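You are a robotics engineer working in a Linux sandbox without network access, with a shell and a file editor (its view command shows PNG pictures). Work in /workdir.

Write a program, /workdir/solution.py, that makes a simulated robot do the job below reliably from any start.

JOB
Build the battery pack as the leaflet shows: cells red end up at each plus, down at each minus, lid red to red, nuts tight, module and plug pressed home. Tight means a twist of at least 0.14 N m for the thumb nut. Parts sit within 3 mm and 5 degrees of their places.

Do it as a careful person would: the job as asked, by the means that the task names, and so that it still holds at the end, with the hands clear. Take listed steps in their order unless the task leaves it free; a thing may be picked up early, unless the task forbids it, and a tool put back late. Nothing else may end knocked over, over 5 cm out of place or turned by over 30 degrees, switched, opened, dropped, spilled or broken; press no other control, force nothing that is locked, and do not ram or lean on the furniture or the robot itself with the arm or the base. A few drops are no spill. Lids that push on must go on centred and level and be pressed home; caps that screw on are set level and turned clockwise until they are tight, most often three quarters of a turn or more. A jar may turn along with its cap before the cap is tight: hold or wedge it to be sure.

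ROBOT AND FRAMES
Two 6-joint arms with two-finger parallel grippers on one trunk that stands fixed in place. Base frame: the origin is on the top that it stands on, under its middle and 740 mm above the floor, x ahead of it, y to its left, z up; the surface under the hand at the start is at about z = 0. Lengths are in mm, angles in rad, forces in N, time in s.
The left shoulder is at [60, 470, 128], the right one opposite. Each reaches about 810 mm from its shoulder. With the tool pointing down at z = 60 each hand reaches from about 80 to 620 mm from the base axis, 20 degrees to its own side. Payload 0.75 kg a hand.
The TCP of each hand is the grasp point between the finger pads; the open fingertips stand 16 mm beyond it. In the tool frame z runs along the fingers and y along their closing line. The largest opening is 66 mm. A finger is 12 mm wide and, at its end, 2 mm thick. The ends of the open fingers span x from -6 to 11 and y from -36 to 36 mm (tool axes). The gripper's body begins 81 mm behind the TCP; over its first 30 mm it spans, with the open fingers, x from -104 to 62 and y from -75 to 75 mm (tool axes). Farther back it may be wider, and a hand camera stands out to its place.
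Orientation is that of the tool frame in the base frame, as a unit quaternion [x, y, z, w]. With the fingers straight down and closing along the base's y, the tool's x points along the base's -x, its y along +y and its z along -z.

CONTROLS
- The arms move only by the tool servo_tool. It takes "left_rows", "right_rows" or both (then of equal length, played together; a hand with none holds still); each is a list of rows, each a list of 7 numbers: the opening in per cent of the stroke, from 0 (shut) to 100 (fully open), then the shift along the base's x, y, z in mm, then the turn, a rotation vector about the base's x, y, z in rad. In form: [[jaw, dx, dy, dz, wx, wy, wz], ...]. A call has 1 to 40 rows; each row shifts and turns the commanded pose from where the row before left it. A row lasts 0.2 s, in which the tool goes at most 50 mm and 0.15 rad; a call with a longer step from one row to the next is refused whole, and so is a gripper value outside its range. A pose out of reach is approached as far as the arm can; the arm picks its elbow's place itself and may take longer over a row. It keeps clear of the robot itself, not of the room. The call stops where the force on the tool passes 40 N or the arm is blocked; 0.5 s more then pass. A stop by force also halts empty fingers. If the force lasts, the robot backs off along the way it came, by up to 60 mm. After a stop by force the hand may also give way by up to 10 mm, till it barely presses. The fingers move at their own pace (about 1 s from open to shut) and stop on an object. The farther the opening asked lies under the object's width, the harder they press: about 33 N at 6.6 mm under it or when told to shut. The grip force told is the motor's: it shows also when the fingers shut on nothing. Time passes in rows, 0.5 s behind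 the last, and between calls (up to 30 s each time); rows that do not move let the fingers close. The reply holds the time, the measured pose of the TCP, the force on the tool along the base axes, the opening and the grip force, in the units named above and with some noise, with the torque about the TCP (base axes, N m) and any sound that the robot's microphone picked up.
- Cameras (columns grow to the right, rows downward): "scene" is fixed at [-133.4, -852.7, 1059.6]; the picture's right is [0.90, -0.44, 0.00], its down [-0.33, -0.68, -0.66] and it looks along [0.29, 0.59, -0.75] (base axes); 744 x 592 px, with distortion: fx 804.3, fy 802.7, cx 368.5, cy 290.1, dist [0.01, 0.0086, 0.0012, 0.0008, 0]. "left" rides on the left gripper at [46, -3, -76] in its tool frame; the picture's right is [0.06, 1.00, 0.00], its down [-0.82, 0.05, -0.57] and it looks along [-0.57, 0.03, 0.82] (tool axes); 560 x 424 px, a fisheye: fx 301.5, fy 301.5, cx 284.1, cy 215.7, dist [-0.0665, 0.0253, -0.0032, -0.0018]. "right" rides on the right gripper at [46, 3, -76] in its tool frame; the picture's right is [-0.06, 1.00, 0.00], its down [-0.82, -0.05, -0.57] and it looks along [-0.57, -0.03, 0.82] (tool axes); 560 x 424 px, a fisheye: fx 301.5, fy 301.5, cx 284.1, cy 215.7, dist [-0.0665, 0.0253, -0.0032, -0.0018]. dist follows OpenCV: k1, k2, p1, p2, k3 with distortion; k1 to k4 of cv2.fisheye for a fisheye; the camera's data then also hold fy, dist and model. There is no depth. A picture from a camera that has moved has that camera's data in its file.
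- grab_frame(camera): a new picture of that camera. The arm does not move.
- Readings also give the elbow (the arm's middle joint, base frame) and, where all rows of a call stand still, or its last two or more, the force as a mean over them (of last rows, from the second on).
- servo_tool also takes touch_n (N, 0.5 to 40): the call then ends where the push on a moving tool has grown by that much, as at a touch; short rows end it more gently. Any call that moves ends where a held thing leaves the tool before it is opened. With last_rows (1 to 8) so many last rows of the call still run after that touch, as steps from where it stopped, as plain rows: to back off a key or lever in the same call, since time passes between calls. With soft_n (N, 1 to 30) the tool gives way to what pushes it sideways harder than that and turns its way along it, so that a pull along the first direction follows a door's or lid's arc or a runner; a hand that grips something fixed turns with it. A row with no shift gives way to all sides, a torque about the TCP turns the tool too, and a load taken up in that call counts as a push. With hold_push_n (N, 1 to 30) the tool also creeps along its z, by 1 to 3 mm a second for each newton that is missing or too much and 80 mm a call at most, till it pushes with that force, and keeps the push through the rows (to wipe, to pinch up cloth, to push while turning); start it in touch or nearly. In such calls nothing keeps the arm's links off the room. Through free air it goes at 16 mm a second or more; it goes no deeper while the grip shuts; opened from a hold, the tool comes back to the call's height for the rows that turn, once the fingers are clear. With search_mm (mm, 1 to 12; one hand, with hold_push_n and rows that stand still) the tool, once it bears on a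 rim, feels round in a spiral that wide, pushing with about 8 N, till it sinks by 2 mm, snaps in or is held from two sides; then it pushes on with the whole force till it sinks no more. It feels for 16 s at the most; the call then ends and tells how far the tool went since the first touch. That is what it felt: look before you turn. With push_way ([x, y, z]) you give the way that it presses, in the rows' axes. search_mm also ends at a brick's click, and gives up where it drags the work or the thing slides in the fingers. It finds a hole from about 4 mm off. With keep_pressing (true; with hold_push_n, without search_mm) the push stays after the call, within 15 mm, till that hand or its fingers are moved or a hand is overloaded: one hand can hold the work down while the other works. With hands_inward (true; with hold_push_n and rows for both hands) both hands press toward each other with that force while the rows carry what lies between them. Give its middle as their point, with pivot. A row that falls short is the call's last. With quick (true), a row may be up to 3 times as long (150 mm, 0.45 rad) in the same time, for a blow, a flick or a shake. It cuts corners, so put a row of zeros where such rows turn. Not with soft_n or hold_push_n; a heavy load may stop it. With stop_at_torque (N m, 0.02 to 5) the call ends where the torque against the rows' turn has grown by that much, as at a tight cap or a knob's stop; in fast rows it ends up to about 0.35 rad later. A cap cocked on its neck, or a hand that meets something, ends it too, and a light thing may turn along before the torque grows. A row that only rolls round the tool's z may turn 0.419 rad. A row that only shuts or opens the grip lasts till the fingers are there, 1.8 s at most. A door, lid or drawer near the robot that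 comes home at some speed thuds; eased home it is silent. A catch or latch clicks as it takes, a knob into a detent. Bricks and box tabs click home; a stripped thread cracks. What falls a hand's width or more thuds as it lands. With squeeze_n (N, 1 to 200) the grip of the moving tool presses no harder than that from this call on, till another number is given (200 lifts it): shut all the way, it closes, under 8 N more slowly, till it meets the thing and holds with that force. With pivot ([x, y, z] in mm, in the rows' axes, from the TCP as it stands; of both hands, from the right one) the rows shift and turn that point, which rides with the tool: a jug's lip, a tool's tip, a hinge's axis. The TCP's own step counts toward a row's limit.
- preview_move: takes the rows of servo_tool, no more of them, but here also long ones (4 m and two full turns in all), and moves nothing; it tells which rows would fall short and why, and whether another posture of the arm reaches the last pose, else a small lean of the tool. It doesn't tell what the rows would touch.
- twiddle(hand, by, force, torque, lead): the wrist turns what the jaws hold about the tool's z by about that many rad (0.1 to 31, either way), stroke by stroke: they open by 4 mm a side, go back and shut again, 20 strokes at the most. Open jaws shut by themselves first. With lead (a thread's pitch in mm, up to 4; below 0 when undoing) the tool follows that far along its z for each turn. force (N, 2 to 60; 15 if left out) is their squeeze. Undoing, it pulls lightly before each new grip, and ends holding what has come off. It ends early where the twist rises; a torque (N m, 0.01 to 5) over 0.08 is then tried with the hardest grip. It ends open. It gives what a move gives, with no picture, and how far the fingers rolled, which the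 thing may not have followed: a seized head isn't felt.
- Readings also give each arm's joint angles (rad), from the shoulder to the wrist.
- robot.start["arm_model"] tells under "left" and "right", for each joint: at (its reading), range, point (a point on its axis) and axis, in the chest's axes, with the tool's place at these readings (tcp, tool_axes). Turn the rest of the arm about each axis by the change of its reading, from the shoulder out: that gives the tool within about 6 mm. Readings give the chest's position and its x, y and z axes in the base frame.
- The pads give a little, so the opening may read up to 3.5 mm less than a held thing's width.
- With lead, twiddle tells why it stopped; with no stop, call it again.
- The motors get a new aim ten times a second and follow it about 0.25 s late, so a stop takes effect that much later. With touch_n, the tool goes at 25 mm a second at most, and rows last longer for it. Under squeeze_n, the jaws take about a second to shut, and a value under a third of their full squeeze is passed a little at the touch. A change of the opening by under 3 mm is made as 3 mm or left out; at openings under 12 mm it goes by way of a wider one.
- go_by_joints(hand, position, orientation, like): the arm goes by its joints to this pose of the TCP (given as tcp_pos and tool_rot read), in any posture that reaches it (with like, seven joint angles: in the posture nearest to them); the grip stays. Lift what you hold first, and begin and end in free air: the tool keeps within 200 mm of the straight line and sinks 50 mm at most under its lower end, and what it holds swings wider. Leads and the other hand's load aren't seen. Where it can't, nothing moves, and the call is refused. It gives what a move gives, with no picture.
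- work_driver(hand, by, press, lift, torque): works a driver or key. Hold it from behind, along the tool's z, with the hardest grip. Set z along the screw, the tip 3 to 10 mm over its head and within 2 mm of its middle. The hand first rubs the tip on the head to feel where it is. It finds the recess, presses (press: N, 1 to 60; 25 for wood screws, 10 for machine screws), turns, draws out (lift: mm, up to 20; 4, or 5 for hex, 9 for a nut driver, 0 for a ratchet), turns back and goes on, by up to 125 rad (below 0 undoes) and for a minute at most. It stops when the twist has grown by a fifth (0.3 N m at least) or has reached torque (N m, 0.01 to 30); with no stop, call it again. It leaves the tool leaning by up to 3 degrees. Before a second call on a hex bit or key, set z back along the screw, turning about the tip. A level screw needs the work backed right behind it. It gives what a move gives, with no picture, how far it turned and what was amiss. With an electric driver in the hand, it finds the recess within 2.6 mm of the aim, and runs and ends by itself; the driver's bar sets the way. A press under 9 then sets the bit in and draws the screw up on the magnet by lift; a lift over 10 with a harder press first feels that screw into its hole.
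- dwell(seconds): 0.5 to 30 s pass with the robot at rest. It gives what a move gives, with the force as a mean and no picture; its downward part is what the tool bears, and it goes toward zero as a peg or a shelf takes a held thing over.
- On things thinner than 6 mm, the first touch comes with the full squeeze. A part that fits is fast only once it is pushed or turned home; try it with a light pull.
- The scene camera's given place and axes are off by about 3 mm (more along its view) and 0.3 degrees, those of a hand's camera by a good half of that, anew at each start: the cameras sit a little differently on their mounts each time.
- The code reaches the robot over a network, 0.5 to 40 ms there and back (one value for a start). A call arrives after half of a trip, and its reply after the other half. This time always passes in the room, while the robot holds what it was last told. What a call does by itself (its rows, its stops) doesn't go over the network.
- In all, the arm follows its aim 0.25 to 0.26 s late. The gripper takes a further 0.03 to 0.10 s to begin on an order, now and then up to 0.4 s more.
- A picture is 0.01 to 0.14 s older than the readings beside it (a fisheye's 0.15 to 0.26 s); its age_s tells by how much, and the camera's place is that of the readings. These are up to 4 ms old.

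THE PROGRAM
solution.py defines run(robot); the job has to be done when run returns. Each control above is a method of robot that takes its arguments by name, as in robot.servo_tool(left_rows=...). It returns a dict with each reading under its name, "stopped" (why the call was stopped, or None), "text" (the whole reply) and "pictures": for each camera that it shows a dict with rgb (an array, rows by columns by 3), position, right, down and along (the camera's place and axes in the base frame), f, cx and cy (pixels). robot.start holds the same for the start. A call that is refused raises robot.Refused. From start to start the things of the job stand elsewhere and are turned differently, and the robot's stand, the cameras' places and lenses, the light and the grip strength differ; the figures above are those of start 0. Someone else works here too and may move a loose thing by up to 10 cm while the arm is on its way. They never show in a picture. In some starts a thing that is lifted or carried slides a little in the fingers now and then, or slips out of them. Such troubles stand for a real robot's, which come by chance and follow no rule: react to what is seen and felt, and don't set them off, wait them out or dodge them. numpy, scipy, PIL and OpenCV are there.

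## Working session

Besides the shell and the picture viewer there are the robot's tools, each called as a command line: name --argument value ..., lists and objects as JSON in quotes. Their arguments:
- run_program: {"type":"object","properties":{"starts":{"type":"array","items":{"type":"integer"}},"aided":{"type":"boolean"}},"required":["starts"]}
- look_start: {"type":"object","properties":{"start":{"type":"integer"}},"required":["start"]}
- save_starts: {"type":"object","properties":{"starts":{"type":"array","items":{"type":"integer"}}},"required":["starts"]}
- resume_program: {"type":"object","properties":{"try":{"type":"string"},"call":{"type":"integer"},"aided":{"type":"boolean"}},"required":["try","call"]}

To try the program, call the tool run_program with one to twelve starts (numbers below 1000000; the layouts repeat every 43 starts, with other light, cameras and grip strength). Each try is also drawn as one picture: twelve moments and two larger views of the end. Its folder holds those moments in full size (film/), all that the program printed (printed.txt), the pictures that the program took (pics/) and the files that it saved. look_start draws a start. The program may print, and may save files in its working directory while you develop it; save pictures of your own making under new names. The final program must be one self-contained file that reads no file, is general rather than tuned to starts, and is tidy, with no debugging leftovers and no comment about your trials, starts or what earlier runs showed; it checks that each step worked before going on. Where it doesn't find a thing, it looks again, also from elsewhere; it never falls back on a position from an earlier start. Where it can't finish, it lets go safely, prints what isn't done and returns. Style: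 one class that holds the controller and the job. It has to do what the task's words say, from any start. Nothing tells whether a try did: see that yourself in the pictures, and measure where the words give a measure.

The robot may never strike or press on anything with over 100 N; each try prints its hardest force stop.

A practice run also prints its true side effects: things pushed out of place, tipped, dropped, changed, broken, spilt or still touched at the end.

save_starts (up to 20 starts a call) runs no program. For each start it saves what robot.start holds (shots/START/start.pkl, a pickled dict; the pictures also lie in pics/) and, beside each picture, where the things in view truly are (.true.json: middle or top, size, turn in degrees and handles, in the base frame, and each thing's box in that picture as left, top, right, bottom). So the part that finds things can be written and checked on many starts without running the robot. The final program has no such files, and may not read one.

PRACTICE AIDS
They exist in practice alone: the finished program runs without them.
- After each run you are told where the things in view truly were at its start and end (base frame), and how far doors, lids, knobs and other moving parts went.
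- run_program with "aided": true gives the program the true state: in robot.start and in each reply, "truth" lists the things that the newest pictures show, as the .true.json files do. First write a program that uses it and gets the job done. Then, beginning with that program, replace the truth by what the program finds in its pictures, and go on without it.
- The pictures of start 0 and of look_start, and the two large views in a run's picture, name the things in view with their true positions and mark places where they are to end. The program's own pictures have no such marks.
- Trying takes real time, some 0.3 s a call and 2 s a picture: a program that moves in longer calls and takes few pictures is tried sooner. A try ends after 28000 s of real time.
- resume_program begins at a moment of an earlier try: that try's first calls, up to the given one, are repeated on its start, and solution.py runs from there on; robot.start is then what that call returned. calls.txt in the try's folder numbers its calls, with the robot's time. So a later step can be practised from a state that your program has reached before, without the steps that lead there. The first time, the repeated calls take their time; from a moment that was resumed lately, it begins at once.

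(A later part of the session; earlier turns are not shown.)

```bash
cd /workdir/dev; cat src/30_vision*
```

```text
# ---------------------------------------------------------------- comparing parts with pictures

TABLE_RGB = np.array([78, 116, 165.0])
# Per colour, once the table is balanced to TABLE_RGB: log brightness, redness, blueness; their spreads; and the
# correlation of redness with blueness.
PALETTE = np.array([
    [5.76, -0.090, 0.124, 0.20, 0.014, 0.014, -0.10],
    [5.92, -0.036, 0.046, 0.30, 0.015, 0.015, -0.17],
    [5.18, -0.033, 0.044, 0.26, 0.014, 0.014, 0.03],
    [5.62, 0.254, 0.021, 0.18, 0.066, 0.016, -0.43],
    [6.20, -0.025, 0.032, 0.24, 0.025, 0.015, -0.18],
    [5.86, 0.043, -0.202, 0.30, 0.018, 0.045, -0.62],
    [5.05, -0.214, -0.083, 0.25, 0.054, 0.033, 0.85],
    [5.47, -0.213, 0.041, 0.29, 0.070, 0.016, -0.15],
    [5.60, 0.030, -0.159, 0.20, 0.032, 0.040, -0.77],
    [5.66, 0.190, -0.092, 0.23, 0.048, 0.049, -0.85],
    [5.44, -0.115, 0.266, 0.21, 0.026, 0.047, -0.80],
    [5.94, -0.041, 0.043, 0.24, 0.014, 0.017, -0.23],
    [5.27, -0.034, 0.040, 0.27, 0.013, 0.014, 0.00],
    [4.23, -0.029, 0.041, 0.39, 0.016, 0.020, 0.10],
    [0, 0, 0, 1e3, 1e3, 1e3, 0]], np.float32)
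# A finger in the tool's frame, y counted outward from the opening: its corners, and the edges that the camera sees.
FINGER_CORNERS = np.array([[9, 0, 16.4], [-1.5, 0, 16], [8.3, 3.4, 16], [-26.4, 6.9, -53], [-25, 9, -62], [0, 26, -75],
                           [19.5, 25, -38], [22.5, 23.5, -61], [27.5, 23.5, -58], [28.5, 23.7, -46], [28.3, 5, -47]])
FINGER_EDGES = np.array([[[8.53, 3.82, 15], [17.44, 21.1, -28]], [[9, 0.06, 16.51], [0.7, -0.15, 16.09]],
                         [[-1.88, 0.05, 15], [-23.52, 6.07, -45]]])


def hit_solids(shape, eye, way):
    """Distance to the first solid on each ray, that solid's colour and the face that is met."""
    way = np.where(abs(way) < 1e-7, 1e-7, way)
    distance, solid, face = np.full(len(way), np.inf), np.zeros(len(way), int), np.zeros(len(way), int)
    a, b = (shape.low - eye) / way, (shape.high - eye) / way
    inside = np.flatnonzero(np.minimum(a, b).max(1).clip(0) <= np.maximum(a, b).min(1))
    if len(inside):
        way, offset, is_round = way[inside], shape.centre - eye, shape.round
        near, far = 0, np.inf
        for k in range(3):
            middle, half = offset[:, k] / way[:, k, None], shape.half[:, k] / abs(way[:, k, None])
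            near, far = np.maximum(near, middle - half), np.minimum(far, middle + half)
        flat = (way[:, :2] ** 2).sum(1)[:, None]
        middle = way[:, :2] @ offset[is_round, :2].T / flat
        square = middle ** 2 - ((offset[is_round, :2] ** 2).sum(1) - shape.half[is_round, 0] ** 2) / flat
        half = np.where(square > 0, np.sqrt(abs(square)), -1)
        near[:, is_round] = np.maximum(near[:, is_round], middle - half)
        near[:, is_round] += np.where(near[:, is_round] > middle + half, np.inf, 0)
        near[near > far] = np.inf
        solid[inside], distance[inside] = near.argmin(1), near.min(1)
        met = solid[inside]
        gap = abs(way * np.minimum(distance[inside], 1e5)[:, None] - offset[met]) - shape.half[met]
        face[inside] = np.where(is_round[met], 2 * (gap[:, 2] > -1e-4), gap.argmax(1))
    return distance, shape.colour[solid], face


def cast(scene, camera, way):
    """Distance, colour, face and number of the part that each ray (camera's frame) meets first; the table is -1."""
    way = way @ camera[:3, :3].T
    distance, colour = np.full(len(way), np.inf), np.where(way[:, 2] < -0.1, TABLE, ANY)
    face, number = np.zeros(len(way), int), np.full(len(way), -1)
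    for i, (shape, where) in enumerate(scene):
        offset = apply(where, shape.middle) - camera[:3, 3]
        near = np.flatnonzero((way @ offset).clip(0) ** 2 >= offset @ offset - shape.radius ** 2)
        if len(near):
            met = hit_solids(shape, apply(inverse(where), camera[:3, 3]), way[near] @ where[:3, :3])
            first = met[0] < distance[near]
            near = near[first]
            distance[near], colour[near], face[near], number[near] = *(a[first] for a in met), i
    return distance, colour, face, number


def on_finger(points, side, opening):
    return (points + [0, opening / 2, 0]) * [1, side, 1]


def finger_mask(lens, size, mount, opening):
    mask = np.zeros(size, np.uint8)
    for side in (1, -1):
        corners = apply(inverse(mount), on_finger(FINGER_CORNERS, side, opening))
        for piece in (corners[:8], corners[[4, 5, 7, 8, 9, 10]]):
            lines = np.concatenate([piece[:, None] * t + piece * (1 - t) for t in (0, 0.25, 0.5)]).reshape(-1, 3)
            cv2.fillConvexPoly(mask, cv2.convexHull(project(lens, lines).round().astype(np.int32)), 1)
    return cv2.dilate(mask, cv2.getStructuringElement(cv2.MORPH_ELLIPSE, (7, 7))) > 0


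def make_view(picture, mount, opening):
    """A picture with its colours balanced on the table, and the part of it that the fingers leave free."""
    rgb, lens = picture["rgb"].astype(np.float32), lens_of(picture)
    y, x = np.indices(rgb.shape[:2])
    free = ~finger_mask(lens, x.shape, mount, opening) & (np.hypot(*(np.stack([x, y], -1) - lens.centre).T).T < 292)
    free[:3] = free[-3:] = free[:, :3] = free[:, -3:] = False
    few = rgb[::4, ::4][free[::4, ::4]]
    red, green, blue = few.T
    table = few[(blue > 1.35 * red) & (green > 1.12 * red) & (blue > 1.15 * green) & (blue > 60)]
    gain = TABLE_RGB / np.median(table, axis=0) if len(table) > 100 else np.ones(3)
    return Record(rgb=cv2.GaussianBlur(rgb * gain.astype(np.float32), (0, 0), 0.6), lens=lens, free=free, camera=None)


def usable(view, pixel):
    height, width = view.free.shape
    x, y = pixel[..., 0].round().astype(int), pixel[..., 1].round().astype(int)
    return view.free[y.clip(0, height - 1), x.clip(0, width - 1)]


def sample(image, pixel):
    pixel = pixel.astype(np.float32)
    return cv2.remap(image, pixel[..., 0], pixel[..., 1], cv2.INTER_LINEAR, borderMode=cv2.BORDER_REPLICATE)


def features(rgb):
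    total = rgb.sum(-1) + 24
    return np.stack([np.log(total), (rgb[..., 0] - rgb[..., 1]) / total, (rgb[..., 2] - rgb[..., 1]) / total], -1)


def likeness(feature, colour):
    """How like the given colours these pixels are, from 0 to 1."""
    known = PALETTE[colour]
    bright, red, blue = np.moveaxis((feature - known[..., :3]) / known[..., 3:6], -1, 0)
    link = known[..., 6]
    return 1 / (1 + ((bright ** 2 + red ** 2 + (blue - link * red) ** 2 / (1 - link ** 2)) / 12) ** 2)


def normals(lens, seen, tangent):
    along = project(lens, seen + 0.1 * tangent) - project(lens, seen)
    return along[:, ::-1] * [1, -1]


def visible_edges(view, scene, number):
    """Points on one part's visible edges: their places in the part, their normals and the colours on both sides."""
    shape, where = scene[number]
    to_camera = inverse(view.camera) @ where
    eye = inverse(to_camera)[:3, 3]
    skip = max(1, int(3 * length(eye) / view.lens.f[0] / shape.step))
    own, side, at, tangent = (a[::skip].copy() for a in (shape.own, shape.side, shape.at, shape.tangent))
    flank = side != 0
    out = eye[:2] - shape.centre[own[flank], :2]
    angle = np.arctan2(out[:, 1], out[:, 0]) + side[flank] * np.arccos(
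        np.minimum(shape.half[own[flank], 0] / np.maximum(length(out), 1e-6), 1))
    at[flank, 0], at[flank, 1] = np.cos(angle), np.sin(angle)
    point = shape.centre[own] + shape.half[own] * at
    seen = apply(to_camera, point)
    pixel, depth = project(view.lens, seen), length(seen)
    normal = normals(view.lens, seen, tangent @ to_camera[:3, :3].T)
    keep = np.flatnonzero(usable(view, pixel) & (length(normal) * depth > 0.01 * view.lens.f[0]))
    keep = keep[cast(scene, view.camera, unit(seen[keep]))[0] > depth[keep] - 0.3]
    normal = unit(normal[keep])
    beside = pixel[keep] + np.array([-2.4, -0.4, 0.4, 2.4])[:, None, None] * normal
    _, colour, face, _ = (a.reshape(4, -1) for a in cast(scene, view.camera, rays(view.lens, beside.reshape(-1, 2))))
    look = np.where(colour[1] == colour[2], colour * 3 + face, colour)
    clean = (look[0] == look[1]) & (look[2] == look[3]) & (look[1] != look[2])
    edges = Record(point=point[keep[clean]], normal=normal[clean], colours=colour[1:3, clean].T)
    return place_edges(view, edges, where)


def place_edges(view, edges, where):
    """Sets the edges' pixels, and their slope: how far they move along their normals as the part shifts and turns."""
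    to_camera = inverse(view.camera) @ where
    seen = apply(to_camera, edges.point)
    edges.pixel = project(view.lens, seen)
    moved = project(view.lens, seen + 0.01 * to_camera[:3, :3].T[:, None])
    shift = 100 * ((moved - edges.pixel) * edges.normal).sum(2).T
    edges.slope = np.hstack([shift, np.cross(edges.point, shift)])
    return edges


def edge_scores(view, edges, reach):
    """How much each place along each normal, in half pixels, looks like that edge; the steepness and contrast there."""
    offsets = np.arange(-2 * reach - 5, 2 * reach + 6) / 2
    pixel = edges.pixel[:, None] + offsets[:, None] * edges.normal[:, None]
    along = edges.normal[:, None, ::-1] * [1, -1]
    line = sum(sample(view.rgb, pixel + k * along) for k in (-1, 0, 1)) / 3
    light = line ** 2 / 128
    steep, contrast = length(light[:, 6:-4] - light[:, 4:-6]), length(line[:, 10:] - line[:, :-10])
    feature = features(line)
    like = likeness(feature[:, :-10], edges.colours[:, :1]) * likeness(feature[:, 10:], edges.colours[:, 1:])
    peak = steep / (cv2.dilate(steep, np.ones((1, 11))) + 1e-3)
    score = like * contrast ** 2 / (contrast ** 2 + 18 ** 2) * peak ** 2 * usable(view, pixel[:, 5:-5])
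    return score.astype(np.float32), steep, contrast


def nearest_edges(view, edges, reach):
    """The best edge near each point: its offset along the normal, and its weight."""
    score, steep, contrast = edge_scores(view, edges, reach + 2)
    offsets = np.arange(score.shape[1]) / 2 - reach - 2
    score[:, :2] = score[:, -2:] = 0
    score[:, 2:-2] *= (steep[:, 2:-2] >= steep[:, 1:-3]) & (steep[:, 2:-2] > steep[:, 3:-1])
    rows = np.arange(len(score))
    best = (score * np.exp(-0.5 * (offsets / (0.8 * reach)) ** 2)).argmax(1).clip(2, len(offsets) - 3)
    a, b, c = (steep[rows, best + k] for k in (-2, 0, 2))
    fine = (0.5 * (a - c) / np.minimum(a - 2 * b + c, -1e-3)).clip(-0.6, 0.6)
    return offsets[best] + fine, score[rows, best] * np.minimum(contrast[rows, best] / 60, 1)


def search_edges(view, edges, effect, random):
    """The mix of the given unit changes that brings most edges onto their like in the picture (cross-entropy)."""
    reach = int(np.clip(3 * np.percentile(length(effect), 70) + 2, 4, 45))
    score, size = edge_scores(view, edges, reach)[0], effect.shape[1]
    mean, root = np.zeros(size), 1.3 * np.eye(size)
    for blur in (reach / 3, reach / 5, reach / 8, reach / 12, 1.5, 1):
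        blurred = np.pad(cv2.GaussianBlur(score, (0, 1), max(blur, 1)), ((0, 0), (1, 1)))
        tries = mean + random.standard_normal((200 * size, size)) @ root.T
        columns = (2 * (tries @ effect.T + reach) + 1.5).astype(int).clip(0, blurred.shape[1] - 1)
        total = blurred[np.arange(len(score)), columns].sum(1) * np.exp(-0.01 * (tries ** 2).sum(1))
        best = tries[np.argsort(-total)[:10 * size]]
        mean, root = best.mean(0), np.linalg.cholesky(1.5 * np.atleast_2d(np.cov(best.T)) + 1e-4 * np.eye(size))
    return mean


def agreement(view, scene, number):
    """How well the picture's colours fit one part's visible surface, from 0 to 1, and that surface's pixels."""
    shape, where = scene[number]
    corners = np.stack(np.meshgrid(*np.linspace(shape.low, shape.high, 3).T), -1).reshape(-1, 3)
    outline = project(view.lens, apply(inverse(view.camera) @ where, corners)).clip(0, view.free.shape[::-1])
    low, high = outline.min(0), outline.max(0)
    step = max(1.0, np.sqrt(np.prod(high - low) / 1500))
    pixel = np.mgrid[low[0]:high[0]:step, low[1]:high[1]:step].reshape(2, -1).T
    pixel = pixel[usable(view, pixel)]
    _, colour, _, met = cast(scene, view.camera, rays(view.lens, pixel))
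    own = (met == number) & (colour != ANY)
    if not own.any():
        return 0.0, 0.0
    like = likeness(features(sample(view.rgb, pixel[own][None])[0]), colour[own])
    return float(like.mean()), own.sum() * step ** 2


def measure_mount(view, mount, opening):
    """The camera's true place on the tool, from the outlines of the open fingers."""
    counts, spread, change = (30, 12, 30), np.array([1.5, 1.5, 3, 0.003, 0.003, 0.003]), np.zeros(6)
    line = np.concatenate([np.linspace(a, b, n) for (a, b), n in zip(FINGER_EDGES, counts)])
    tangent = np.repeat(unit(FINGER_EDGES[:, 1] - FINGER_EDGES[:, 0]), counts, 0)
    point = np.concatenate([on_finger(line, side, opening) for side in (1, -1)])
    inner = np.concatenate([on_finger(0 * line + [4, 5, 0], side, opening) for side in (1, -1)])
    tangent, rows = np.concatenate([tangent, tangent * [1, -1, 1]]), np.arange(len(point))
    for reach in (20, 14, 8, 5, 3, 3):
        to_camera = inverse(mount @ twist(change))
        seen = apply(to_camera, point)
        pixel, normal = project(view.lens, seen), unit(normals(view.lens, seen, tangent @ to_camera[:3, :3].T))
        normal *= np.sign(((pixel - project(view.lens, apply(to_camera, inner))) * normal).sum(1))[:, None]
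        offsets = np.arange(-2 * reach - 4, 2 * reach + 5) / 2
        grey = sample(view.rgb, pixel[:, None] + offsets[:, None] * normal[:, None]).mean(2)
        steep = (grey[:, 2:] ** 2 - grey[:, :-2] ** 2) / 128
        best = ((grey[:, 6:-2] + 8) / (grey[:, 2:-6] + 8)).argmax(1) + 3
        for _ in range(2):
            best = (best + np.argmax([steep[rows, best + k] for k in (-1, 0, 1)], 0) - 1).clip(2, steep.shape[1] - 3)
        a, b, c = (steep[rows, best + k] for k in (-2, 0, 2))
        found = offsets[best + 1] + (0.5 * (a - c) / np.minimum(a - 2 * b + c, -1e-3)).clip(-0.6, 0.6)
        shift = 100 * ((project(view.lens, seen + 0.01 * np.eye(3)[:, None]) - pixel) * normal).sum(2).T
        slope, step = -np.hstack([shift, np.cross(seen, shift)]), np.zeros(6)
        for scale in (reach / 2, reach / 4, reach / 6):
            weighted = slope.T * (np.clip(b / 25, 0, 1) / (1 + ((found - slope @ step) / scale) ** 2))
            step = np.linalg.solve(weighted @ slope + np.diag(spread ** -2), weighted @ found - change / spread ** 2)
        change += step
    return mount @ twist(change)
```

```bash
cd /workdir/dev; cat src/40_arm* src/45_grasps*
```

```text
# ---------------------------------------------------------------- the arms

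SHOULDERS = dict(left=np.array([60, 470, 128.1]), right=np.array([60, -470, 128.1]))
JOINT_AXES = (Z, Y, Y, Z, Y, Z)
LINKS = np.array([[0, 0, 0], [59.55, 0, 300], [0, 0, 200], [0, 0, 100], [0, 0, 104.7], [0, 0, 95]])
UPPER_ARM, FOREARM, HAND = length(LINKS[1]), 300.0, 199.7
ELBOW_OFFSET = np.arctan2(LINKS[1, 0], LINKS[1, 2])
JOINT_LOW, JOINT_HIGH = np.array([[-2.7, -1.5, 0.52, -1.9, 0.3, -2.98], [2.7, 1.17, 2.9, 1.9, 2.14, 2.98]])
PLAY = np.array([5.5, 10, 6, 1.5, 2, 3]) * 1e-3
MASSES = [(1, (20, 0, 190), 0.8), (2, (0, 0, 180), 1.2), (5, (0, 0, -20), 0.9)]
SOFTNESS = np.array([0, 18, 23, 0, 0, 0]) * 1e-6
COMPLIANCE = np.array([2.6, 2.8, 3.2, 12, 15, 12]) * 1e-6
STROKE = 66.1


def chain(joints):
    """The frames of the six joints and of the tool, from the shoulder."""
    frames, end = [], np.eye(4)
    for axis, angle, link in zip(JOINT_AXES, joints, LINKS):
        frames.append(end @ spin(axis, angle))
        end = frames[-1] @ pose(link)
    return frames + [end]


def solve_joints(tools):
    """Joint angles, elbow up, for tool poses given from the shoulder; out of reach the elbow comes out straight."""
    axes = tools[..., :3, :3]
    wrist = tools[..., :3, 3] - HAND * axes[..., 2]
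    swing, out = np.arctan2(wrist[..., 1], wrist[..., 0]), length(wrist[..., :2])
    bend = np.arccos(((length(wrist) ** 2 - UPPER_ARM ** 2 - FOREARM ** 2) / (2 * UPPER_ARM * FOREARM)).clip(-1, 1))
    lean = np.arctan2(out, wrist[..., 2]) - np.arctan2(FOREARM * np.sin(bend), UPPER_ARM + FOREARM * np.cos(bend))
    forearm = Rotation.from_euler("ZY", np.stack([swing, lean + bend], -1).reshape(-1, 2)).as_matrix()
    rest = np.swapaxes(forearm.reshape(axes.shape), -1, -2) @ axes
    return np.stack([swing, lean - ELBOW_OFFSET, bend + ELBOW_OFFSET, np.arctan2(rest[..., 1, 2], rest[..., 0, 2]),
                     np.arccos(rest[..., 2, 2].clip(-1, 1)), np.arctan2(rest[..., 2, 1], -rest[..., 2, 0])], -1)


def droop(joints):
    """How far each joint must be led against the arm's weight."""
    frames = chain(joints)
    masses = [(apply(frames[i], place), mass) for i, place, mass in MASSES]
    return SOFTNESS * [sum(mass * np.cross(at - frames[j][:3, 3], Z) for at, mass in masses[max(0, min(j - 1, 2)):])
                       @ frames[j][:3, :3] @ JOINT_AXES[j] for j in range(6)]


def ramp(distance, speed):
    """The share of a move that is done after each row, starting and ending gently."""
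    return (1 - np.cos(np.linspace(0, np.pi, 3 + int(np.ceil(8 * distance / speed))))) / 2


def finger_balls():
    balls = []
    for z in (14.5, 12, 9, 5.5, 1.5, -3, -8.5, -15, -23, -32, -43, -56):
        back, front = -0.36 * (16 - z), 9.7 + 0.21 * (16 - z)
        inner, outer = 0.1 * (16 - z), min(2.7 + 0.4 * (16 - z), 28)
        radius = (outer - inner) / 2
        balls += [(x, inner + radius, z, radius) for x in np.linspace(back + radius * 0.8, front - radius * 0.8, 4)]
    return np.array(balls)


FINGER_BALLS = finger_balls()
BODY_BALLS = np.array([(x, y, -97, 22) for x in (-20, 10, 40) for y in (-54, -27, 0, 27, 54)]
                      + [(x, y, z, 24) for x, z in ((-50, -110), (-82, -105), (-85, -135)) for y in (-12, 12)]
                      + [(0, 0, z, 45) for z in (-130, -165, -200, -215)], float)


def hand_balls(opening):
    """Balls that fill the gripper, in the tool's frame: x, y, z and radius."""
    finger = FINGER_BALLS + [0, opening / 2, 0, 0]
    return np.concatenate([finger, finger * [1, -1, 1, 1], BODY_BALLS])


def part_balls(shape):
    """Balls that roughly fill a part."""
    size = shape.high - shape.low
    radius = size.min() / 2
    lines = [np.linspace(low + radius, high - radius, 1 + int(np.ceil((high - low) / radius - 2.1)))
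             for low, high in zip(shape.low, shape.high)]
    centres = np.stack(np.meshgrid(*lines), -1).reshape(-1, 3)
    return np.c_[centres, np.full(len(centres), radius)]


TRUNK = [(make_shape([disc(ANY, 0, 0, 49, (0, 45)), disc(ANY, 0, 0, 42, (45, 105))]), np.eye(4)),
         (make_shape([disc(ANY, 0, 0, 28, (0, 560))]), pose((0, 0, 85), turn(-0.38 * Y)))]
TRUNK += [(make_shape([disc(ANY, 0, 0, 115, (0, 14)), disc(ANY, 0, 0, 75, (14, 170)),
                       box(ANY, (-215, 0), span(110), (0, 55))]), pose(shoulder * [1, 1, 0]))
          for shoulder in SHOULDERS.values()]
PARKED = np.array([0, -0.35, 1.9, 0, 1.59, 0])


# ---------------------------------------------------------------- grasps

SPREAD = 12


def make_seat(parent, local, entry, hover):
    """A part's place in its parent (the table is None), and the heights above it at which it enters and is clear."""
    return Record(parent=parent, local=local, entry=entry, hover=hover)


def make_grasp(centre, approach, closing, width, depth, cost, ahead=4.0):
    """The tool's pose in a part's frame that has the part's centre of grip so far ahead of and beyond the TCP."""
    axes = np.column_stack([np.cross(closing, approach), closing, approach])
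    return Record(tool=pose(centre - axes @ (ahead, 0, depth), axes), width=width, cost=cost)


def leaning(closing, degrees):
    return turn(np.radians(degrees) * closing) @ -Z


def fan(centre, closings, width, depth, leans, cost=0.0):
    """Grasps that lean from straight down by these angles about the closing line."""
    return [make_grasp(np.array(centre), leaning(closing, lean), closing, width, depth,
                       cost + 0.3 * (min(abs(lean), 180 - abs(lean)) / 45) ** 2) for closing in closings for lean in leans]


def flipped(grasps):
    return [Record(tool=spin(Y, np.pi) @ grasp.tool, width=grasp.width, cost=grasp.cost) for grasp in grasps]


CELL_GRASPS = (fan((0, 0, 18), [Y], 18, 3, (0, 12, -12, 24, -24, 36, -36))
               + fan((0, 0, 19), [Y], 18, 11, (35, -35, 45, -45, 55, -55), 0.5)
               + [make_grasp(0 * Z, X, Y, 18, 10, 0.2)])
GRASPS = dict(
    cell=CELL_GRASPS + flipped(CELL_GRASPS),
    spacer=fan((0, 0, 6.5), [Y, -Y], 30, 11, (0, 10, -10, 20, -20)),
    lid=fan((8, 0, 6.5), [Y, -Y], 30, 11, (0, 10, -10, 20, -20)),
    nut=[make_grasp(11.5 * Z, -Z, Y, 20.2, 10.5, 0, 0)],
    module=fan((-5, 0, 14.5), [Y, -Y], 12.5, 12, (0, 10, -10, 20, -20)),
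    plug=fan((0, 0, 15.5), [X, -X], 18.6, 13.5, (0, 35, -35, 45, -45, 55, -55)))
# The turns after which a part is as before.
EQUALS = {kind: np.array([spin(Z, 2 * np.pi * i / count) for i in range(count)])
          for kind, count in dict(cell=24, nut=24, spacer=2, plug=2, lid=1, module=1).items()}
# How a part can be left lying on the table.
RESTS = dict(cell=[pose(9 * Z, turn(np.pi / 2 * Y))], plug=[pose((0, 16, 5.7), turn(np.pi / 2 * X))],
             spacer=[np.eye(4)], lid=[np.eye(4)], nut=[np.eye(4)], module=[np.eye(4)])
```

```bash
cd /workdir/dev; cat src/50_state*
```

```text
# ---------------------------------------------------------------- the controller and the job

KINDS = ["cradle", "stand", *["cell"] * 6, "spacer", "lid", "nut", "nut", "module", "plug"]
# Spread of an arm's errors: joint offsets, shift and turn of its foot, and what is left at the tool in any posture.
ARM_SPREAD = np.array([0.02, 0.008, 0.008, 0.05, 0.025, 0.03, 4, 4, 3, 0.007, 0.007, 0.003,
                       0.5, 0.5, 0.5, 0.004, 0.004, 0.002])


class Setback(Exception):
    """A step did not go as meant; the job takes stock and tries again."""


class PackBuilder:
    def __init__(self, robot):
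        self.robot, self.random = robot, np.random.default_rng(0)
        self.hands = [self.make_hand(name, slice(18 * i, 18 * i + 18)) for i, name in enumerate(SHOULDERS)]
        self.parts = [Record(kind=kind, shape=SHAPES[kind], slot=slice(36 + 6 * i, 42 + 6 * i), parent=None, local=None,
                             seat=None, match=0.0) for i, kind in enumerate(KINDS)]
        self.cradle, self.stand = self.parts[:2]
        self.covariance = np.diag(np.r_[ARM_SPREAD, ARM_SPREAD, np.zeros(6 * len(KINDS))] ** 2)
        self.fixtures = list(TRUNK)

    def make_hand(self, name, slot):
        start, shoulder = self.robot.start, SHOULDERS[name]
        picture, opening = start["pictures"][name], start[name + "_grip_width"]
        tool = pose(start[name + "_tcp_pos"], Rotation.from_quat(start[name + "_tool_rot"]).as_matrix())
        joints, given = solve_joints(pose(-shoulder) @ tool), inverse(tool) @ camera_pose(picture)
        return Record(name=name, shoulder=shoulder, slot=slot, error=np.zeros(18), given_mount=given,
                      mount=measure_mount(make_view(picture, given, opening), given, opening), joints=joints,
                      command=joints, bias=np.zeros(6), play=PLAY, way=np.zeros(6), in_step=False, opening=opening,
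                      jaw=100.0, held=None, angles=start[name + "_joint angles"], force=0 * Z, torque=0 * Z)

    # ------------------------------------------------------------ where things are

    def known(self, kind=None):
        return [part for part in self.parts if part.local is not None and kind in (None, part.kind)]

    @staticmethod
    def foot(hand):
        return pose(hand.shoulder, np.eye(3)) @ twist(hand.error[6:12])

    def tool_at(self, hand, joints):
        """Where the tool truly is at these readings of the joints."""
        return self.foot(hand) @ chain(joints + hand.error[:6])[-1] @ twist(hand.error[12:])

    def joints_for(self, hand, tools):
        return solve_joints(inverse(self.foot(hand)) @ tools @ inverse(twist(hand.error[12:]))) - hand.error[:6]

    def where(self, thing):
        if thing in self.hands:
            return self.tool_at(thing, thing.joints)
        return np.eye(4) if thing is None else self.where(thing.parent) @ thing.local

    def motion(self, thing):
        """How each entry of the filter's state shifts and turns a hand or a part, in the base frame."""
        if thing is None:
            return np.zeros((6, len(self.covariance)))
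        if thing in self.hands:
            result, foot = self.motion(None), self.foot(thing)
            axes = [adjoint(foot @ frame)[:, 3:] @ axis for frame, axis in zip(chain(thing.joints), JOINT_AXES)]
            result[:, thing.slot] = np.column_stack([*axes, adjoint(foot), adjoint(self.where(thing))])
        else:
            result = self.motion(thing.parent)
            result[:, thing.slot] = adjoint(self.where(thing))
        return result

    def link(self, hand, part):
        """How each entry of the state moves a part against a hand's camera, in the part's frame."""
        return adjoint(inverse(self.where(part))) @ (self.motion(part) - self.motion(hand))

    def loosen(self, part, shift, yaw, rise=0.0, tilt=0.0):
        """Allows that a part has moved by about so much: along the table, about the upright, up, and out of level."""
        axes = np.kron(np.eye(2), self.where(part)[:3, :3])
        spread = axes.T @ np.diag([shift, shift, rise, tilt, tilt, yaw]) ** 2 @ axes
        if part.kind in ("cell", "nut"):
            spread[5] = spread[:, 5] = 0
        self.covariance[part.slot, part.slot] += spread

    def assign(self, part, parent, where, spread, seat=None):
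        """Takes a part to be at this pose, on or in the parent (the table is None), whatever was known before."""
        part.local, part.parent, part.seat = inverse(self.where(parent)) @ where, parent, seat
        self.covariance[part.slot] = self.covariance[:, part.slot] = 0
        self.loosen(part, *spread)

    def set_joints(self, hand, joints):
        """Takes new readings; what is left of the arm's error fades as its posture changes."""
        keep, rest = np.exp(-length(joints - hand.joints) / 0.7), slice(hand.slot.start + 12, hand.slot.stop)
        self.covariance[rest] *= keep
        self.covariance[:, rest] *= keep
        self.covariance[rest, rest] += np.diag((1 - keep ** 2) * ARM_SPREAD[12:] ** 2)
        hand.error[12:] *= keep
        hand.joints = joints

    def scene(self):
        return [(part.shape, self.where(part)) for part in self.known()] + self.fixtures

    # ------------------------------------------------------------ looking

    def picture(self, hand):
        picture = self.robot.grab_frame(camera=hand.name)["pictures"][hand.name]
        self.set_joints(hand, solve_joints(pose(-hand.shoulder) @ camera_pose(picture) @ inverse(hand.given_mount)))
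        view = make_view(picture, hand.mount, hand.opening)
        view.hand, view.camera = hand, self.where(hand) @ hand.mount
        return view

    def look(self, hand):
        view = self.picture(hand)
        for part in self.known():
            self.loosen(part, 0.05, 0.0005)
        self.refine(view)
        return view

    def edges_in(self, view, parts):
        scene, known = self.scene(), self.known()
        edges = {part: visible_edges(view, scene, known.index(part)) for part in parts}
        return {part: found for part, found in edges.items() if len(found.point) >= 8}

    def refine(self, view, parts=None):
        """Fits arm and parts to a picture, and notes for each part what share of its edges was found there."""
        hand, known = view.hand, self.known()
        errors, locals_ = [other.error.copy() for other in self.hands], [part.local for part in known]

        def change_by(change):
            for other, error in zip(self.hands, errors):
                other.error = error + change[other.slot]
            for part, local in zip(known, locals_):
                part.local = local @ twist(change[part.slot])
            view.camera = self.where(hand) @ hand.mount

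        view.camera = self.where(hand) @ hand.mount
        for part in parts or known:
            part.match = 0.0
        parts = [part for part in parts or known if length(self.where(part)[:3, 3] - view.camera[:3, 3]) < 480]
        change, (values, vectors) = np.zeros(len(self.covariance)), np.linalg.eigh(self.covariance)
        root = vectors * np.sqrt(values.clip(0))
        edges = self.edges_in(view, parts)
        for group in [parts, *[[part] for part in parts]]:
            for scale in (1.0, 0.3):
                step, rest = self.search(view, {part: edges[part] for part in group if part in edges}, scale * root)
                if step is None:
                    break
                change += step
                change_by(change)
                edges = {part: found for part, found in edges.items() if part not in group}
                edges.update(self.edges_in(view, group))
                searched = rest / scale
            if group is parts and (step is not None or scale < 1):
                root = searched
        covariance = self.covariance
        for reach in (4, 2, 2):
            change, covariance = self.settle(view, edges, change, reach)
            change_by(change)
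            if reach == 4:
                edges = self.edges_in(view, parts)
            else:
                edges = {part: found for part, found in edges.items() if part.match > 0.25}
        self.covariance = (covariance + covariance.T) / 2

    def search(self, view, edges, root):
        """A wide search along the changes that move these edges most; gives the change and the spread that is left."""
        if not edges:
            return None, root
        for part, found in edges.items():
            place_edges(view, found, self.where(part))
        effect = np.concatenate([found.slope @ self.link(view.hand, part) for part, found in edges.items()]) @ root
        few = slice(None, None, 1 + len(effect) // 400)
        ways, sizes, mixes = np.linalg.svd(effect[few], full_matrices=False)
        count = min(6, (sizes > 0.7 * np.sqrt(len(ways))).sum())
        if not count:
            return None, root
        joined = Record(**{name: np.concatenate([getattr(found, name) for found in edges.values()])[few]
                           for name in ("pixel", "normal", "colours")})
        basis = root @ mixes[:count].T
        mix = search_edges(view, joined, ways[:, :count] * sizes[:count], self.random)
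        return basis @ mix, root - basis @ mixes[:count]

    def settle(self, view, edges, change, reach):
        """One robust update of the filter from the edges nearest to where they are expected."""
        measures = [(part, place_edges(view, found, self.where(part)).slope, self.link(view.hand, part),
                     *nearest_edges(view, found, reach)) for part, found in edges.items()]
        step, size = np.zeros(len(change)), len(change)
        for scale in (reach / 2, reach / 3, reach / 4):
            information, pull = np.zeros((size, size)), np.zeros(size)
            for part, slope, link, offset, weight in measures:
                miss = offset - slope @ (link @ step)
                part.match = np.mean((abs(miss) < 1) & (weight > 0.1))
                weighted = slope.T * (2 * weight / (1 + (miss / scale) ** 2))
                flaw = 0.05 + 0.0008 * length(self.where(part)[:3, 3] - view.camera[:3, 3])
                flaws = np.repeat([flaw, flaw / part.shape.radius], 3) ** 2
                weighted = link.T @ np.linalg.solve(np.eye(6) + weighted @ slope * flaws, weighted)
                information, pull = information + weighted @ slope @ link, pull + weighted @ offset
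            covariance = np.linalg.solve(np.eye(size) + self.covariance @ information, self.covariance)
            step = covariance @ (pull + information @ change) - change
        return change + step, covariance

    def fits(self, view, part):
        return agreement(view, self.scene(), self.known().index(part))[0]
```

```bash
cd /workdir/dev; cat src/55_motion* src/60_plan*
```

```text
    # ------------------------------------------------------------ moving

    def call(self, control, **arguments):
        reply = getattr(self.robot, control)(**arguments)
        for hand in self.hands:
            axes = Rotation.from_quat(reply[hand.name + "_tool_rot"]).as_matrix()
            joints = solve_joints(pose(reply[hand.name + "_tcp_pos"] - hand.shoulder, axes))
            if length(joints - hand.joints) > 0.004 or hand.name in str(arguments):
                self.set_joints(hand, joints)
            hand.opening, hand.angles = reply[hand.name + "_grip_width"], reply[hand.name + "_joint angles"]
            hand.force, hand.torque = (np.array(reply[hand.name + name]) for name in ("_force", "_torque"))
        return reply

    @staticmethod
    def lose_command(hand):
        """After a stop, the arm's commanded pose is known only roughly."""
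        hand.command, hand.in_step = hand.joints + droop(hand.joints), False
        hand.bias, hand.way = np.zeros(6), np.zeros(6)

    def get_in_step(self, hand):
        """In free air, commands the arm to where it is, so that the commanded pose is known again."""
        self.lose_command(hand)
        tool, hand.in_step = pose(hand.shoulder) @ chain(hand.command)[-1], True
        self.call("go_by_joints", hand=hand.name, position=tool[:3, 3].tolist(), like=list(hand.angles),
                  orientation=Rotation.from_matrix(tool[:3, :3]).as_quat().tolist())

    def send(self, hand, aims, **options):
        """Commands these joint angles, one a row."""
        for first in range(0, len(aims), 40):
            batch = aims[first:first + 40]
            tools = np.array([chain(joints)[-1] for joints in (hand.command, *batch)])
            turns = Rotation.from_matrix(tools[1:, :3, :3] @ tools[:-1, :3, :3].transpose(0, 2, 1)).as_rotvec()
            rows = np.c_[np.full(len(batch), hand.jaw), np.diff(tools[:, :3, 3], axis=0), turns]
            reply = self.call("servo_tool", **{hand.name + "_rows": rows.tolist()}, **options)
            hand.command = batch[-1]
            if reply["stopped"]:
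                self.lose_command(hand)
                raise Setback(f"the {hand.name} arm was stopped: {reply['stopped']}")
        return reply

    @staticmethod
    def learn_play(hand, before, way):
        """In free air a joint that has moved trails its command by all its play, any other by no more than that."""
        slack = hand.command - hand.joints - droop(hand.joints) - hand.bias
        moved = (abs(hand.joints - before) > 0.002) & (way != 0)
        turned = moved & (way == -hand.way)
        hand.play = (hand.play + 0.1 * turned * (slack * way - hand.play)).clip(0.4 * PLAY, 2.5 * PLAY)
        hand.bias = hand.bias + slack - np.where(moved, way * hand.play, slack.clip(-hand.play, hand.play))
        hand.way = np.where(moved, way, hand.way)

    def drive(self, hand, path, speed=180.0, free=True):
        """Takes the joints along a path, leading each by its play."""
        before, points = hand.joints, np.array([hand.joints, *path])
        points = np.concatenate([points[:1], *[np.linspace(a, b, 2 + int(length(b - a) / 0.05))[1:]
                                               for a, b in zip(points, points[1:])]])
        tools = np.array([chain(joints)[-1] for joints in points])
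        cost = np.maximum.reduce([length(np.diff(tools[:, :3, 3], axis=0)), 330 * abs(np.diff(points, axis=0)).max(1),
                                  330 * length(np.diff(tools[:, :3, :3], axis=0).reshape(-1, 9)) / np.sqrt(2)])
        done = np.r_[0, np.cumsum(cost + 1e-9)]
        stops = np.column_stack([np.interp(ramp(done[-1], speed) * done[-1], done, column) for column in points.T])
        ways = np.sign(np.gradient(stops, axis=0)) * (np.ptp(stops, axis=0) > 0.001)
        aims = [stop + droop(stop) + hand.bias + hand.play * way for stop, way in zip(stops, ways)]
        self.send(hand, np.array([*aims, aims[-1]]))
        if free:
            self.learn_play(hand, before, ways[-1])

    def glide(self, hand, tool, speed=60.0, free=True):
        """Moves the tool along a straight line."""
        start = self.where(hand)
        way = untwist(inverse(start) @ tool)
        shares = np.linspace(0, 1, 2 + int(length(way[:3]) / 10))[1:]
        path = self.joints_for(hand, np.array([start @ twist(way * share) for share in shares]))
        if (path < JOINT_LOW - 0.2).any() or (abs(path) > 3.04).any():
            raise Setback(f"out of the {hand.name} arm's reach")
        self.drive(hand, path, speed, free)

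    def nudge(self, hand, point, place, speed=25.0, free=True):
        """Brings a point of the tool to a place by a pure shift of the command, which is finer than its turns."""
        before, now = hand.joints, apply(self.where(hand), point)
        tool, shift = chain(hand.command)[-1], (place - now) @ self.foot(hand)[:3, :3]
        aim, *beside = solve_joints(np.array([pose(shift + step) @ tool for step in (0 * X, X, Y, Z)]))
        centre = aim - droop(before + aim - hand.command) - hand.bias - before
        effect = np.array([apply(self.tool_at(hand, before + (aim - hand.command) / 2 + step), point)
                           for step in 1e-3 * np.r_[np.zeros((1, 6)), np.eye(6)]])
        effect, extra = 1e3 * (effect[1:] - effect[0]), np.zeros(3)
        slack = hand.command - before - droop(before) - hand.bias
        high, low = (hand.play * np.where(side * slack > 0, 1, 0.7) for side in (1, -1))
        for spread in (5, 2, 0.8, 0.3, 0.1):
            tries = extra + spread * self.random.standard_normal((1500, 3))
            pull = centre + tries @ (beside - aim)
            miss = (now + (pull - pull.clip(-low, high)) @ effect - place) * [1, 1, 0.5]
            extra = tries[((miss ** 2).sum(1) + 0.002 * (tries ** 2).sum(1)).argmin()]
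        aims = solve_joints(np.array([pose(share * shift + min(1, 2 * share) * extra) @ tool
                                      for share in (*ramp(length(shift), speed)[1:], 1)]))
        self.send(hand, aims)
        if free:
            self.learn_play(hand, before, np.sign(hand.joints - before))

    def set_jaw(self, hand, opening, **options):
        hand.jaw = float(np.clip(100 * opening / STROKE, 0, 100))
        self.send(hand, np.array([hand.command] * 2), **options)

    def pushing(self, hand, joints, point, force):
        """The command with which the arm stays in this posture while a point of the tool pushes straight down."""
        lever = adjoint(pose(-apply(self.where(hand), point))) @ self.motion(hand)[:, hand.slot][:, :6]
        lead = -force * lever[2] * COMPLIANCE
        return joints + droop(joints) + hand.bias + lead + lead.clip(-hand.play, hand.play)

    # ------------------------------------------------------------ keeping clear

    def arm_balls(self, hand, joints):
        """Balls that fill an arm's two long links, in the base frame."""
        frames = [self.foot(hand) @ frame for frame in chain(joints + hand.error[:6])]
        centres = np.concatenate([np.linspace(frames[a][:3, 3], frames[b][:3, 3], 7)[1:] for a, b in ((1, 2), (2, 4))])
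        return np.c_[centres, np.repeat([55, 42], 6)][2:]

    def clearance(self, hand, centres, radii, ignore=()):
        """For each set of balls, its least gap to the parts, the fixtures and the other arm (not to the table)."""
        least = np.full(len(centres), 60.0)
        parts = [(part.shape, self.where(part)) for part in self.known() if part not in ignore]
        for shape, where in parts + self.fixtures:
            local = apply(inverse(where), centres)
            near = length(np.maximum(abs(local - shape.middle) - (shape.high - shape.middle), 0)) - radii < least[:, None]
            gap = np.full(near.shape, np.inf)
            gap[near] = gaps(shape, local[near])
            least = np.minimum(least, (gap - radii).min(1))
        if hand:
            other = self.hands[hand is self.hands[0]]
            for ball in [*self.arm_balls(other, other.joints), np.r_[apply(self.where(other), (0, 0, -90)), 125]]:
                least = np.minimum(least, (length(centres - ball[:3]) - radii).min(1) - ball[3])
        return least

    def carried_balls(self, hand):
        balls = hand_balls(hand.opening)
        if hand.held:
            load = part_balls(hand.held.shape)
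            balls = np.r_[balls, np.c_[apply(hand.held.local, load[:, :3]), load[:, 3]]]
        return balls

    def passable(self, hand, path):
        """Whether the arm keeps its distance along a path; near the ends, no more than it has there."""
        points = np.array([hand.joints, *path])
        if ((points[1:-1] < JOINT_LOW) | (points[1:-1] > JOINT_HIGH)).any():
            return False
        points = np.concatenate([np.linspace(a, b, 3 + int(length(b - a) / 0.05)) for a, b in zip(points, points[1:])])
        balls, tools = self.carried_balls(hand), np.array([self.tool_at(hand, joints) for joints in points])
        links = np.array([self.arm_balls(hand, joints) for joints in points])
        centres = np.concatenate([[apply(tool, balls[:, :3]) for tool in tools], links[..., :3]], 1)
        radii = np.r_[balls[:, 3], links[0, :, 3]]
        gap = np.minimum(self.clearance(hand, centres, radii, [hand.held]), (centres[..., 2] - radii).min(1))
        done = np.r_[0, np.cumsum(length(np.diff(centres[:, :len(balls)], axis=0)).max(1))]
        needed = np.minimum(np.minimum(gap[0] + 0.1 * done, gap[-1] + 0.1 * (done[-1] - done)) - 2, 22)
        return (gap >= needed).all()

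    def lifted(self, hand, joints, height, draw_in=0.0):
        """The posture with the same turn of the tool in which hand and load are at least so high, within reach."""
        tool, balls = self.tool_at(hand, joints), self.carried_balls(hand)
        tool = raised(tool, max(0.0, height - (apply(tool, balls[:, :3])[:, 2] - balls[:, 3]).min()))
        wrist = apply(tool, -HAND * Z) - hand.shoulder
        out = length(wrist[:2])
        tool[:2, 3] -= wrist[:2] * (1 - min(max(out - draw_in, 230), np.sqrt(585 ** 2 - wrist[2] ** 2)) / out)
        return self.joints_for(hand, tool).clip(JOINT_LOW, JOINT_HIGH)

    def route(self, hand, goal):
        """A clear path to a posture; a long one leads high over the table, where something may have been moved to."""
        start = hand.joints
        if length(self.tool_at(hand, goal)[:2, 3] - self.where(hand)[:2, 3]) < 60 and self.passable(hand, [goal]):
            return [goal]
        for height, draw_in in ((120, 0), (150, 0), (130, 60), (190, 30), (190, 120)):
            path = [self.lifted(hand, start, height, draw_in), self.lifted(hand, goal, height, draw_in), goal]
            if self.passable(hand, path):
                return path
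        for _ in range(60):
            ends = [self.lifted(hand, joints, *self.random.uniform((90, 0), (220, 150))) for joints in (start, goal)]
            middle = (ends[0] + ends[1]) / 2 + self.random.normal(0, [0.4, 0.3, 0.3, 0.3, 0.3, 0.8])
            path = [ends[0], self.lifted(hand, middle.clip(JOINT_LOW, JOINT_HIGH), 130), ends[1], goal]
            if self.passable(hand, path):
                return path
        raise Setback(f"no clear way for the {hand.name} arm")

    def park(self, hand):
        if length(hand.joints - PARKED) > 0.1:
            self.drive(hand, self.route(hand, PARKED))

    def travel(self, hand, tool):
        self.park(self.hands[hand is self.hands[0]])
        self.drive(hand, self.route(hand, self.joints_for(hand, tool)))

    # ------------------------------------------------------------ choosing grasps

    def grasp_costs(self, part, places, grasps):
        """For each hand, grasp and place of a part, how awkward it is to hold it there, and the best of its equals."""
        equals = EQUALS[part.kind]
        tools = np.array(places)[None, :, None] @ equals @ np.array([grasp.tool for grasp in grasps])[:, None, None]
        level = (abs(tools[..., 2, 1]) < 0.13) & (tools[..., 2, 2] < -0.45)
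        costs = np.full((2, *level.shape), np.inf)
        for hand, cost in zip(self.hands, costs):
            if not level.any():
                break
            joints = np.stack([self.joints_for(hand, raised(tools[level], height)) for height in (0, 35)])
            room = np.minimum(joints - JOINT_LOW, JOINT_HIGH - joints).min(0)
            strain = (0.3 * (1 - room / 0.25).clip(0) ** 2).sum(1) + 0.02 * abs(joints[0, :, 5])
            cost[level] = np.where(room.min(1) > 0, strain + 0.3 * (1 + tools[level][:, 2, 2]), np.inf)
            for grasp, some, tool in zip(grasps, cost, tools):
                within, balls = np.isfinite(some), hand_balls(grasp.width + SPREAD)
                balls[-len(BODY_BALLS):, 3] += 6
                centres = balls[:, :3] @ tool[within][:, :3, :3].transpose(0, 2, 1) + tool[within][:, None, :3, 3]
                gap, above = np.zeros(len(centres)), (centres[..., 2] - balls[:, 3]).min(1) > 0.5
                gap[above] = self.clearance(None, centres[above], balls[:, 3], [part])
                some[within] += np.where(gap > 0.5, grasp.cost + 1 / gap.clip(0.5), np.inf)
        return costs.min(-1), costs.argmin(-1)

    def resting_seats(self, part):
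        """Free places on the table where a part can wait for another grasp or the other hand."""
        count = 1 if part.kind == "nut" else 12
        places = np.array([pose((x, y, 0)) @ spin(Z, 2 * np.pi * (i + self.random.random()) / count) @ rest
                           for x in range(100, 420, 25) for y in range(-300, 301, 25) for i in range(count)
                           for rest in RESTS[part.kind]])
        balls = part_balls(part.shape)
        centres = balls[:, :3] @ places[:, :3, :3].transpose(0, 2, 1) + places[:, None, :3, 3]
        gap = self.clearance(None, centres, balls[:, 3], [part])
        order = np.argsort(-np.minimum(gap, 30) + abs(places[:, 1, 3]) / 25 + 10 * self.random.random(len(gap)))
        return [make_seat(None, places[i], 0, 30) for i in order[:200] if gap[i] > 12]

    def plan(self, part, goal):
        """The first leg of the easiest way to a seat: hand, grasp, the part's equals at both ends, and where it ends."""
        grasps, equals, seats = GRASPS[part.kind], EQUALS[part.kind], [goal]
        for relayed in (False, True):
            seats += self.resting_seats(part) if relayed else []
            places = [self.where(part), *[self.where(seat.parent) @ seat.local for seat in seats]]
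            costs, best = self.grasp_costs(part, places, grasps)
            remaining = np.r_[0, np.full(len(seats) - 1, np.inf)]
            for _ in range(3):
                onward = (costs[..., 1:] + remaining).min(-1, keepdims=True)
                remaining[1:] = (costs[..., 2:] + onward).min((0, 1)) + 1.5
            total = costs[..., :1] + costs[..., 1:] + remaining
            if total.min() < 2.5:
                break
        if np.isinf(total.min()):
            raise Setback(f"no way to bring the {part.kind} to its place")
        hand, grasp, seat = np.unravel_index(total.argmin(), total.shape)
        first, last = equals[best[hand, grasp, [0, seat + 1]]]
        return Record(hand=self.hands[hand], grasp=grasps[grasp], first=first, last=last, seat=seats[seat])
```

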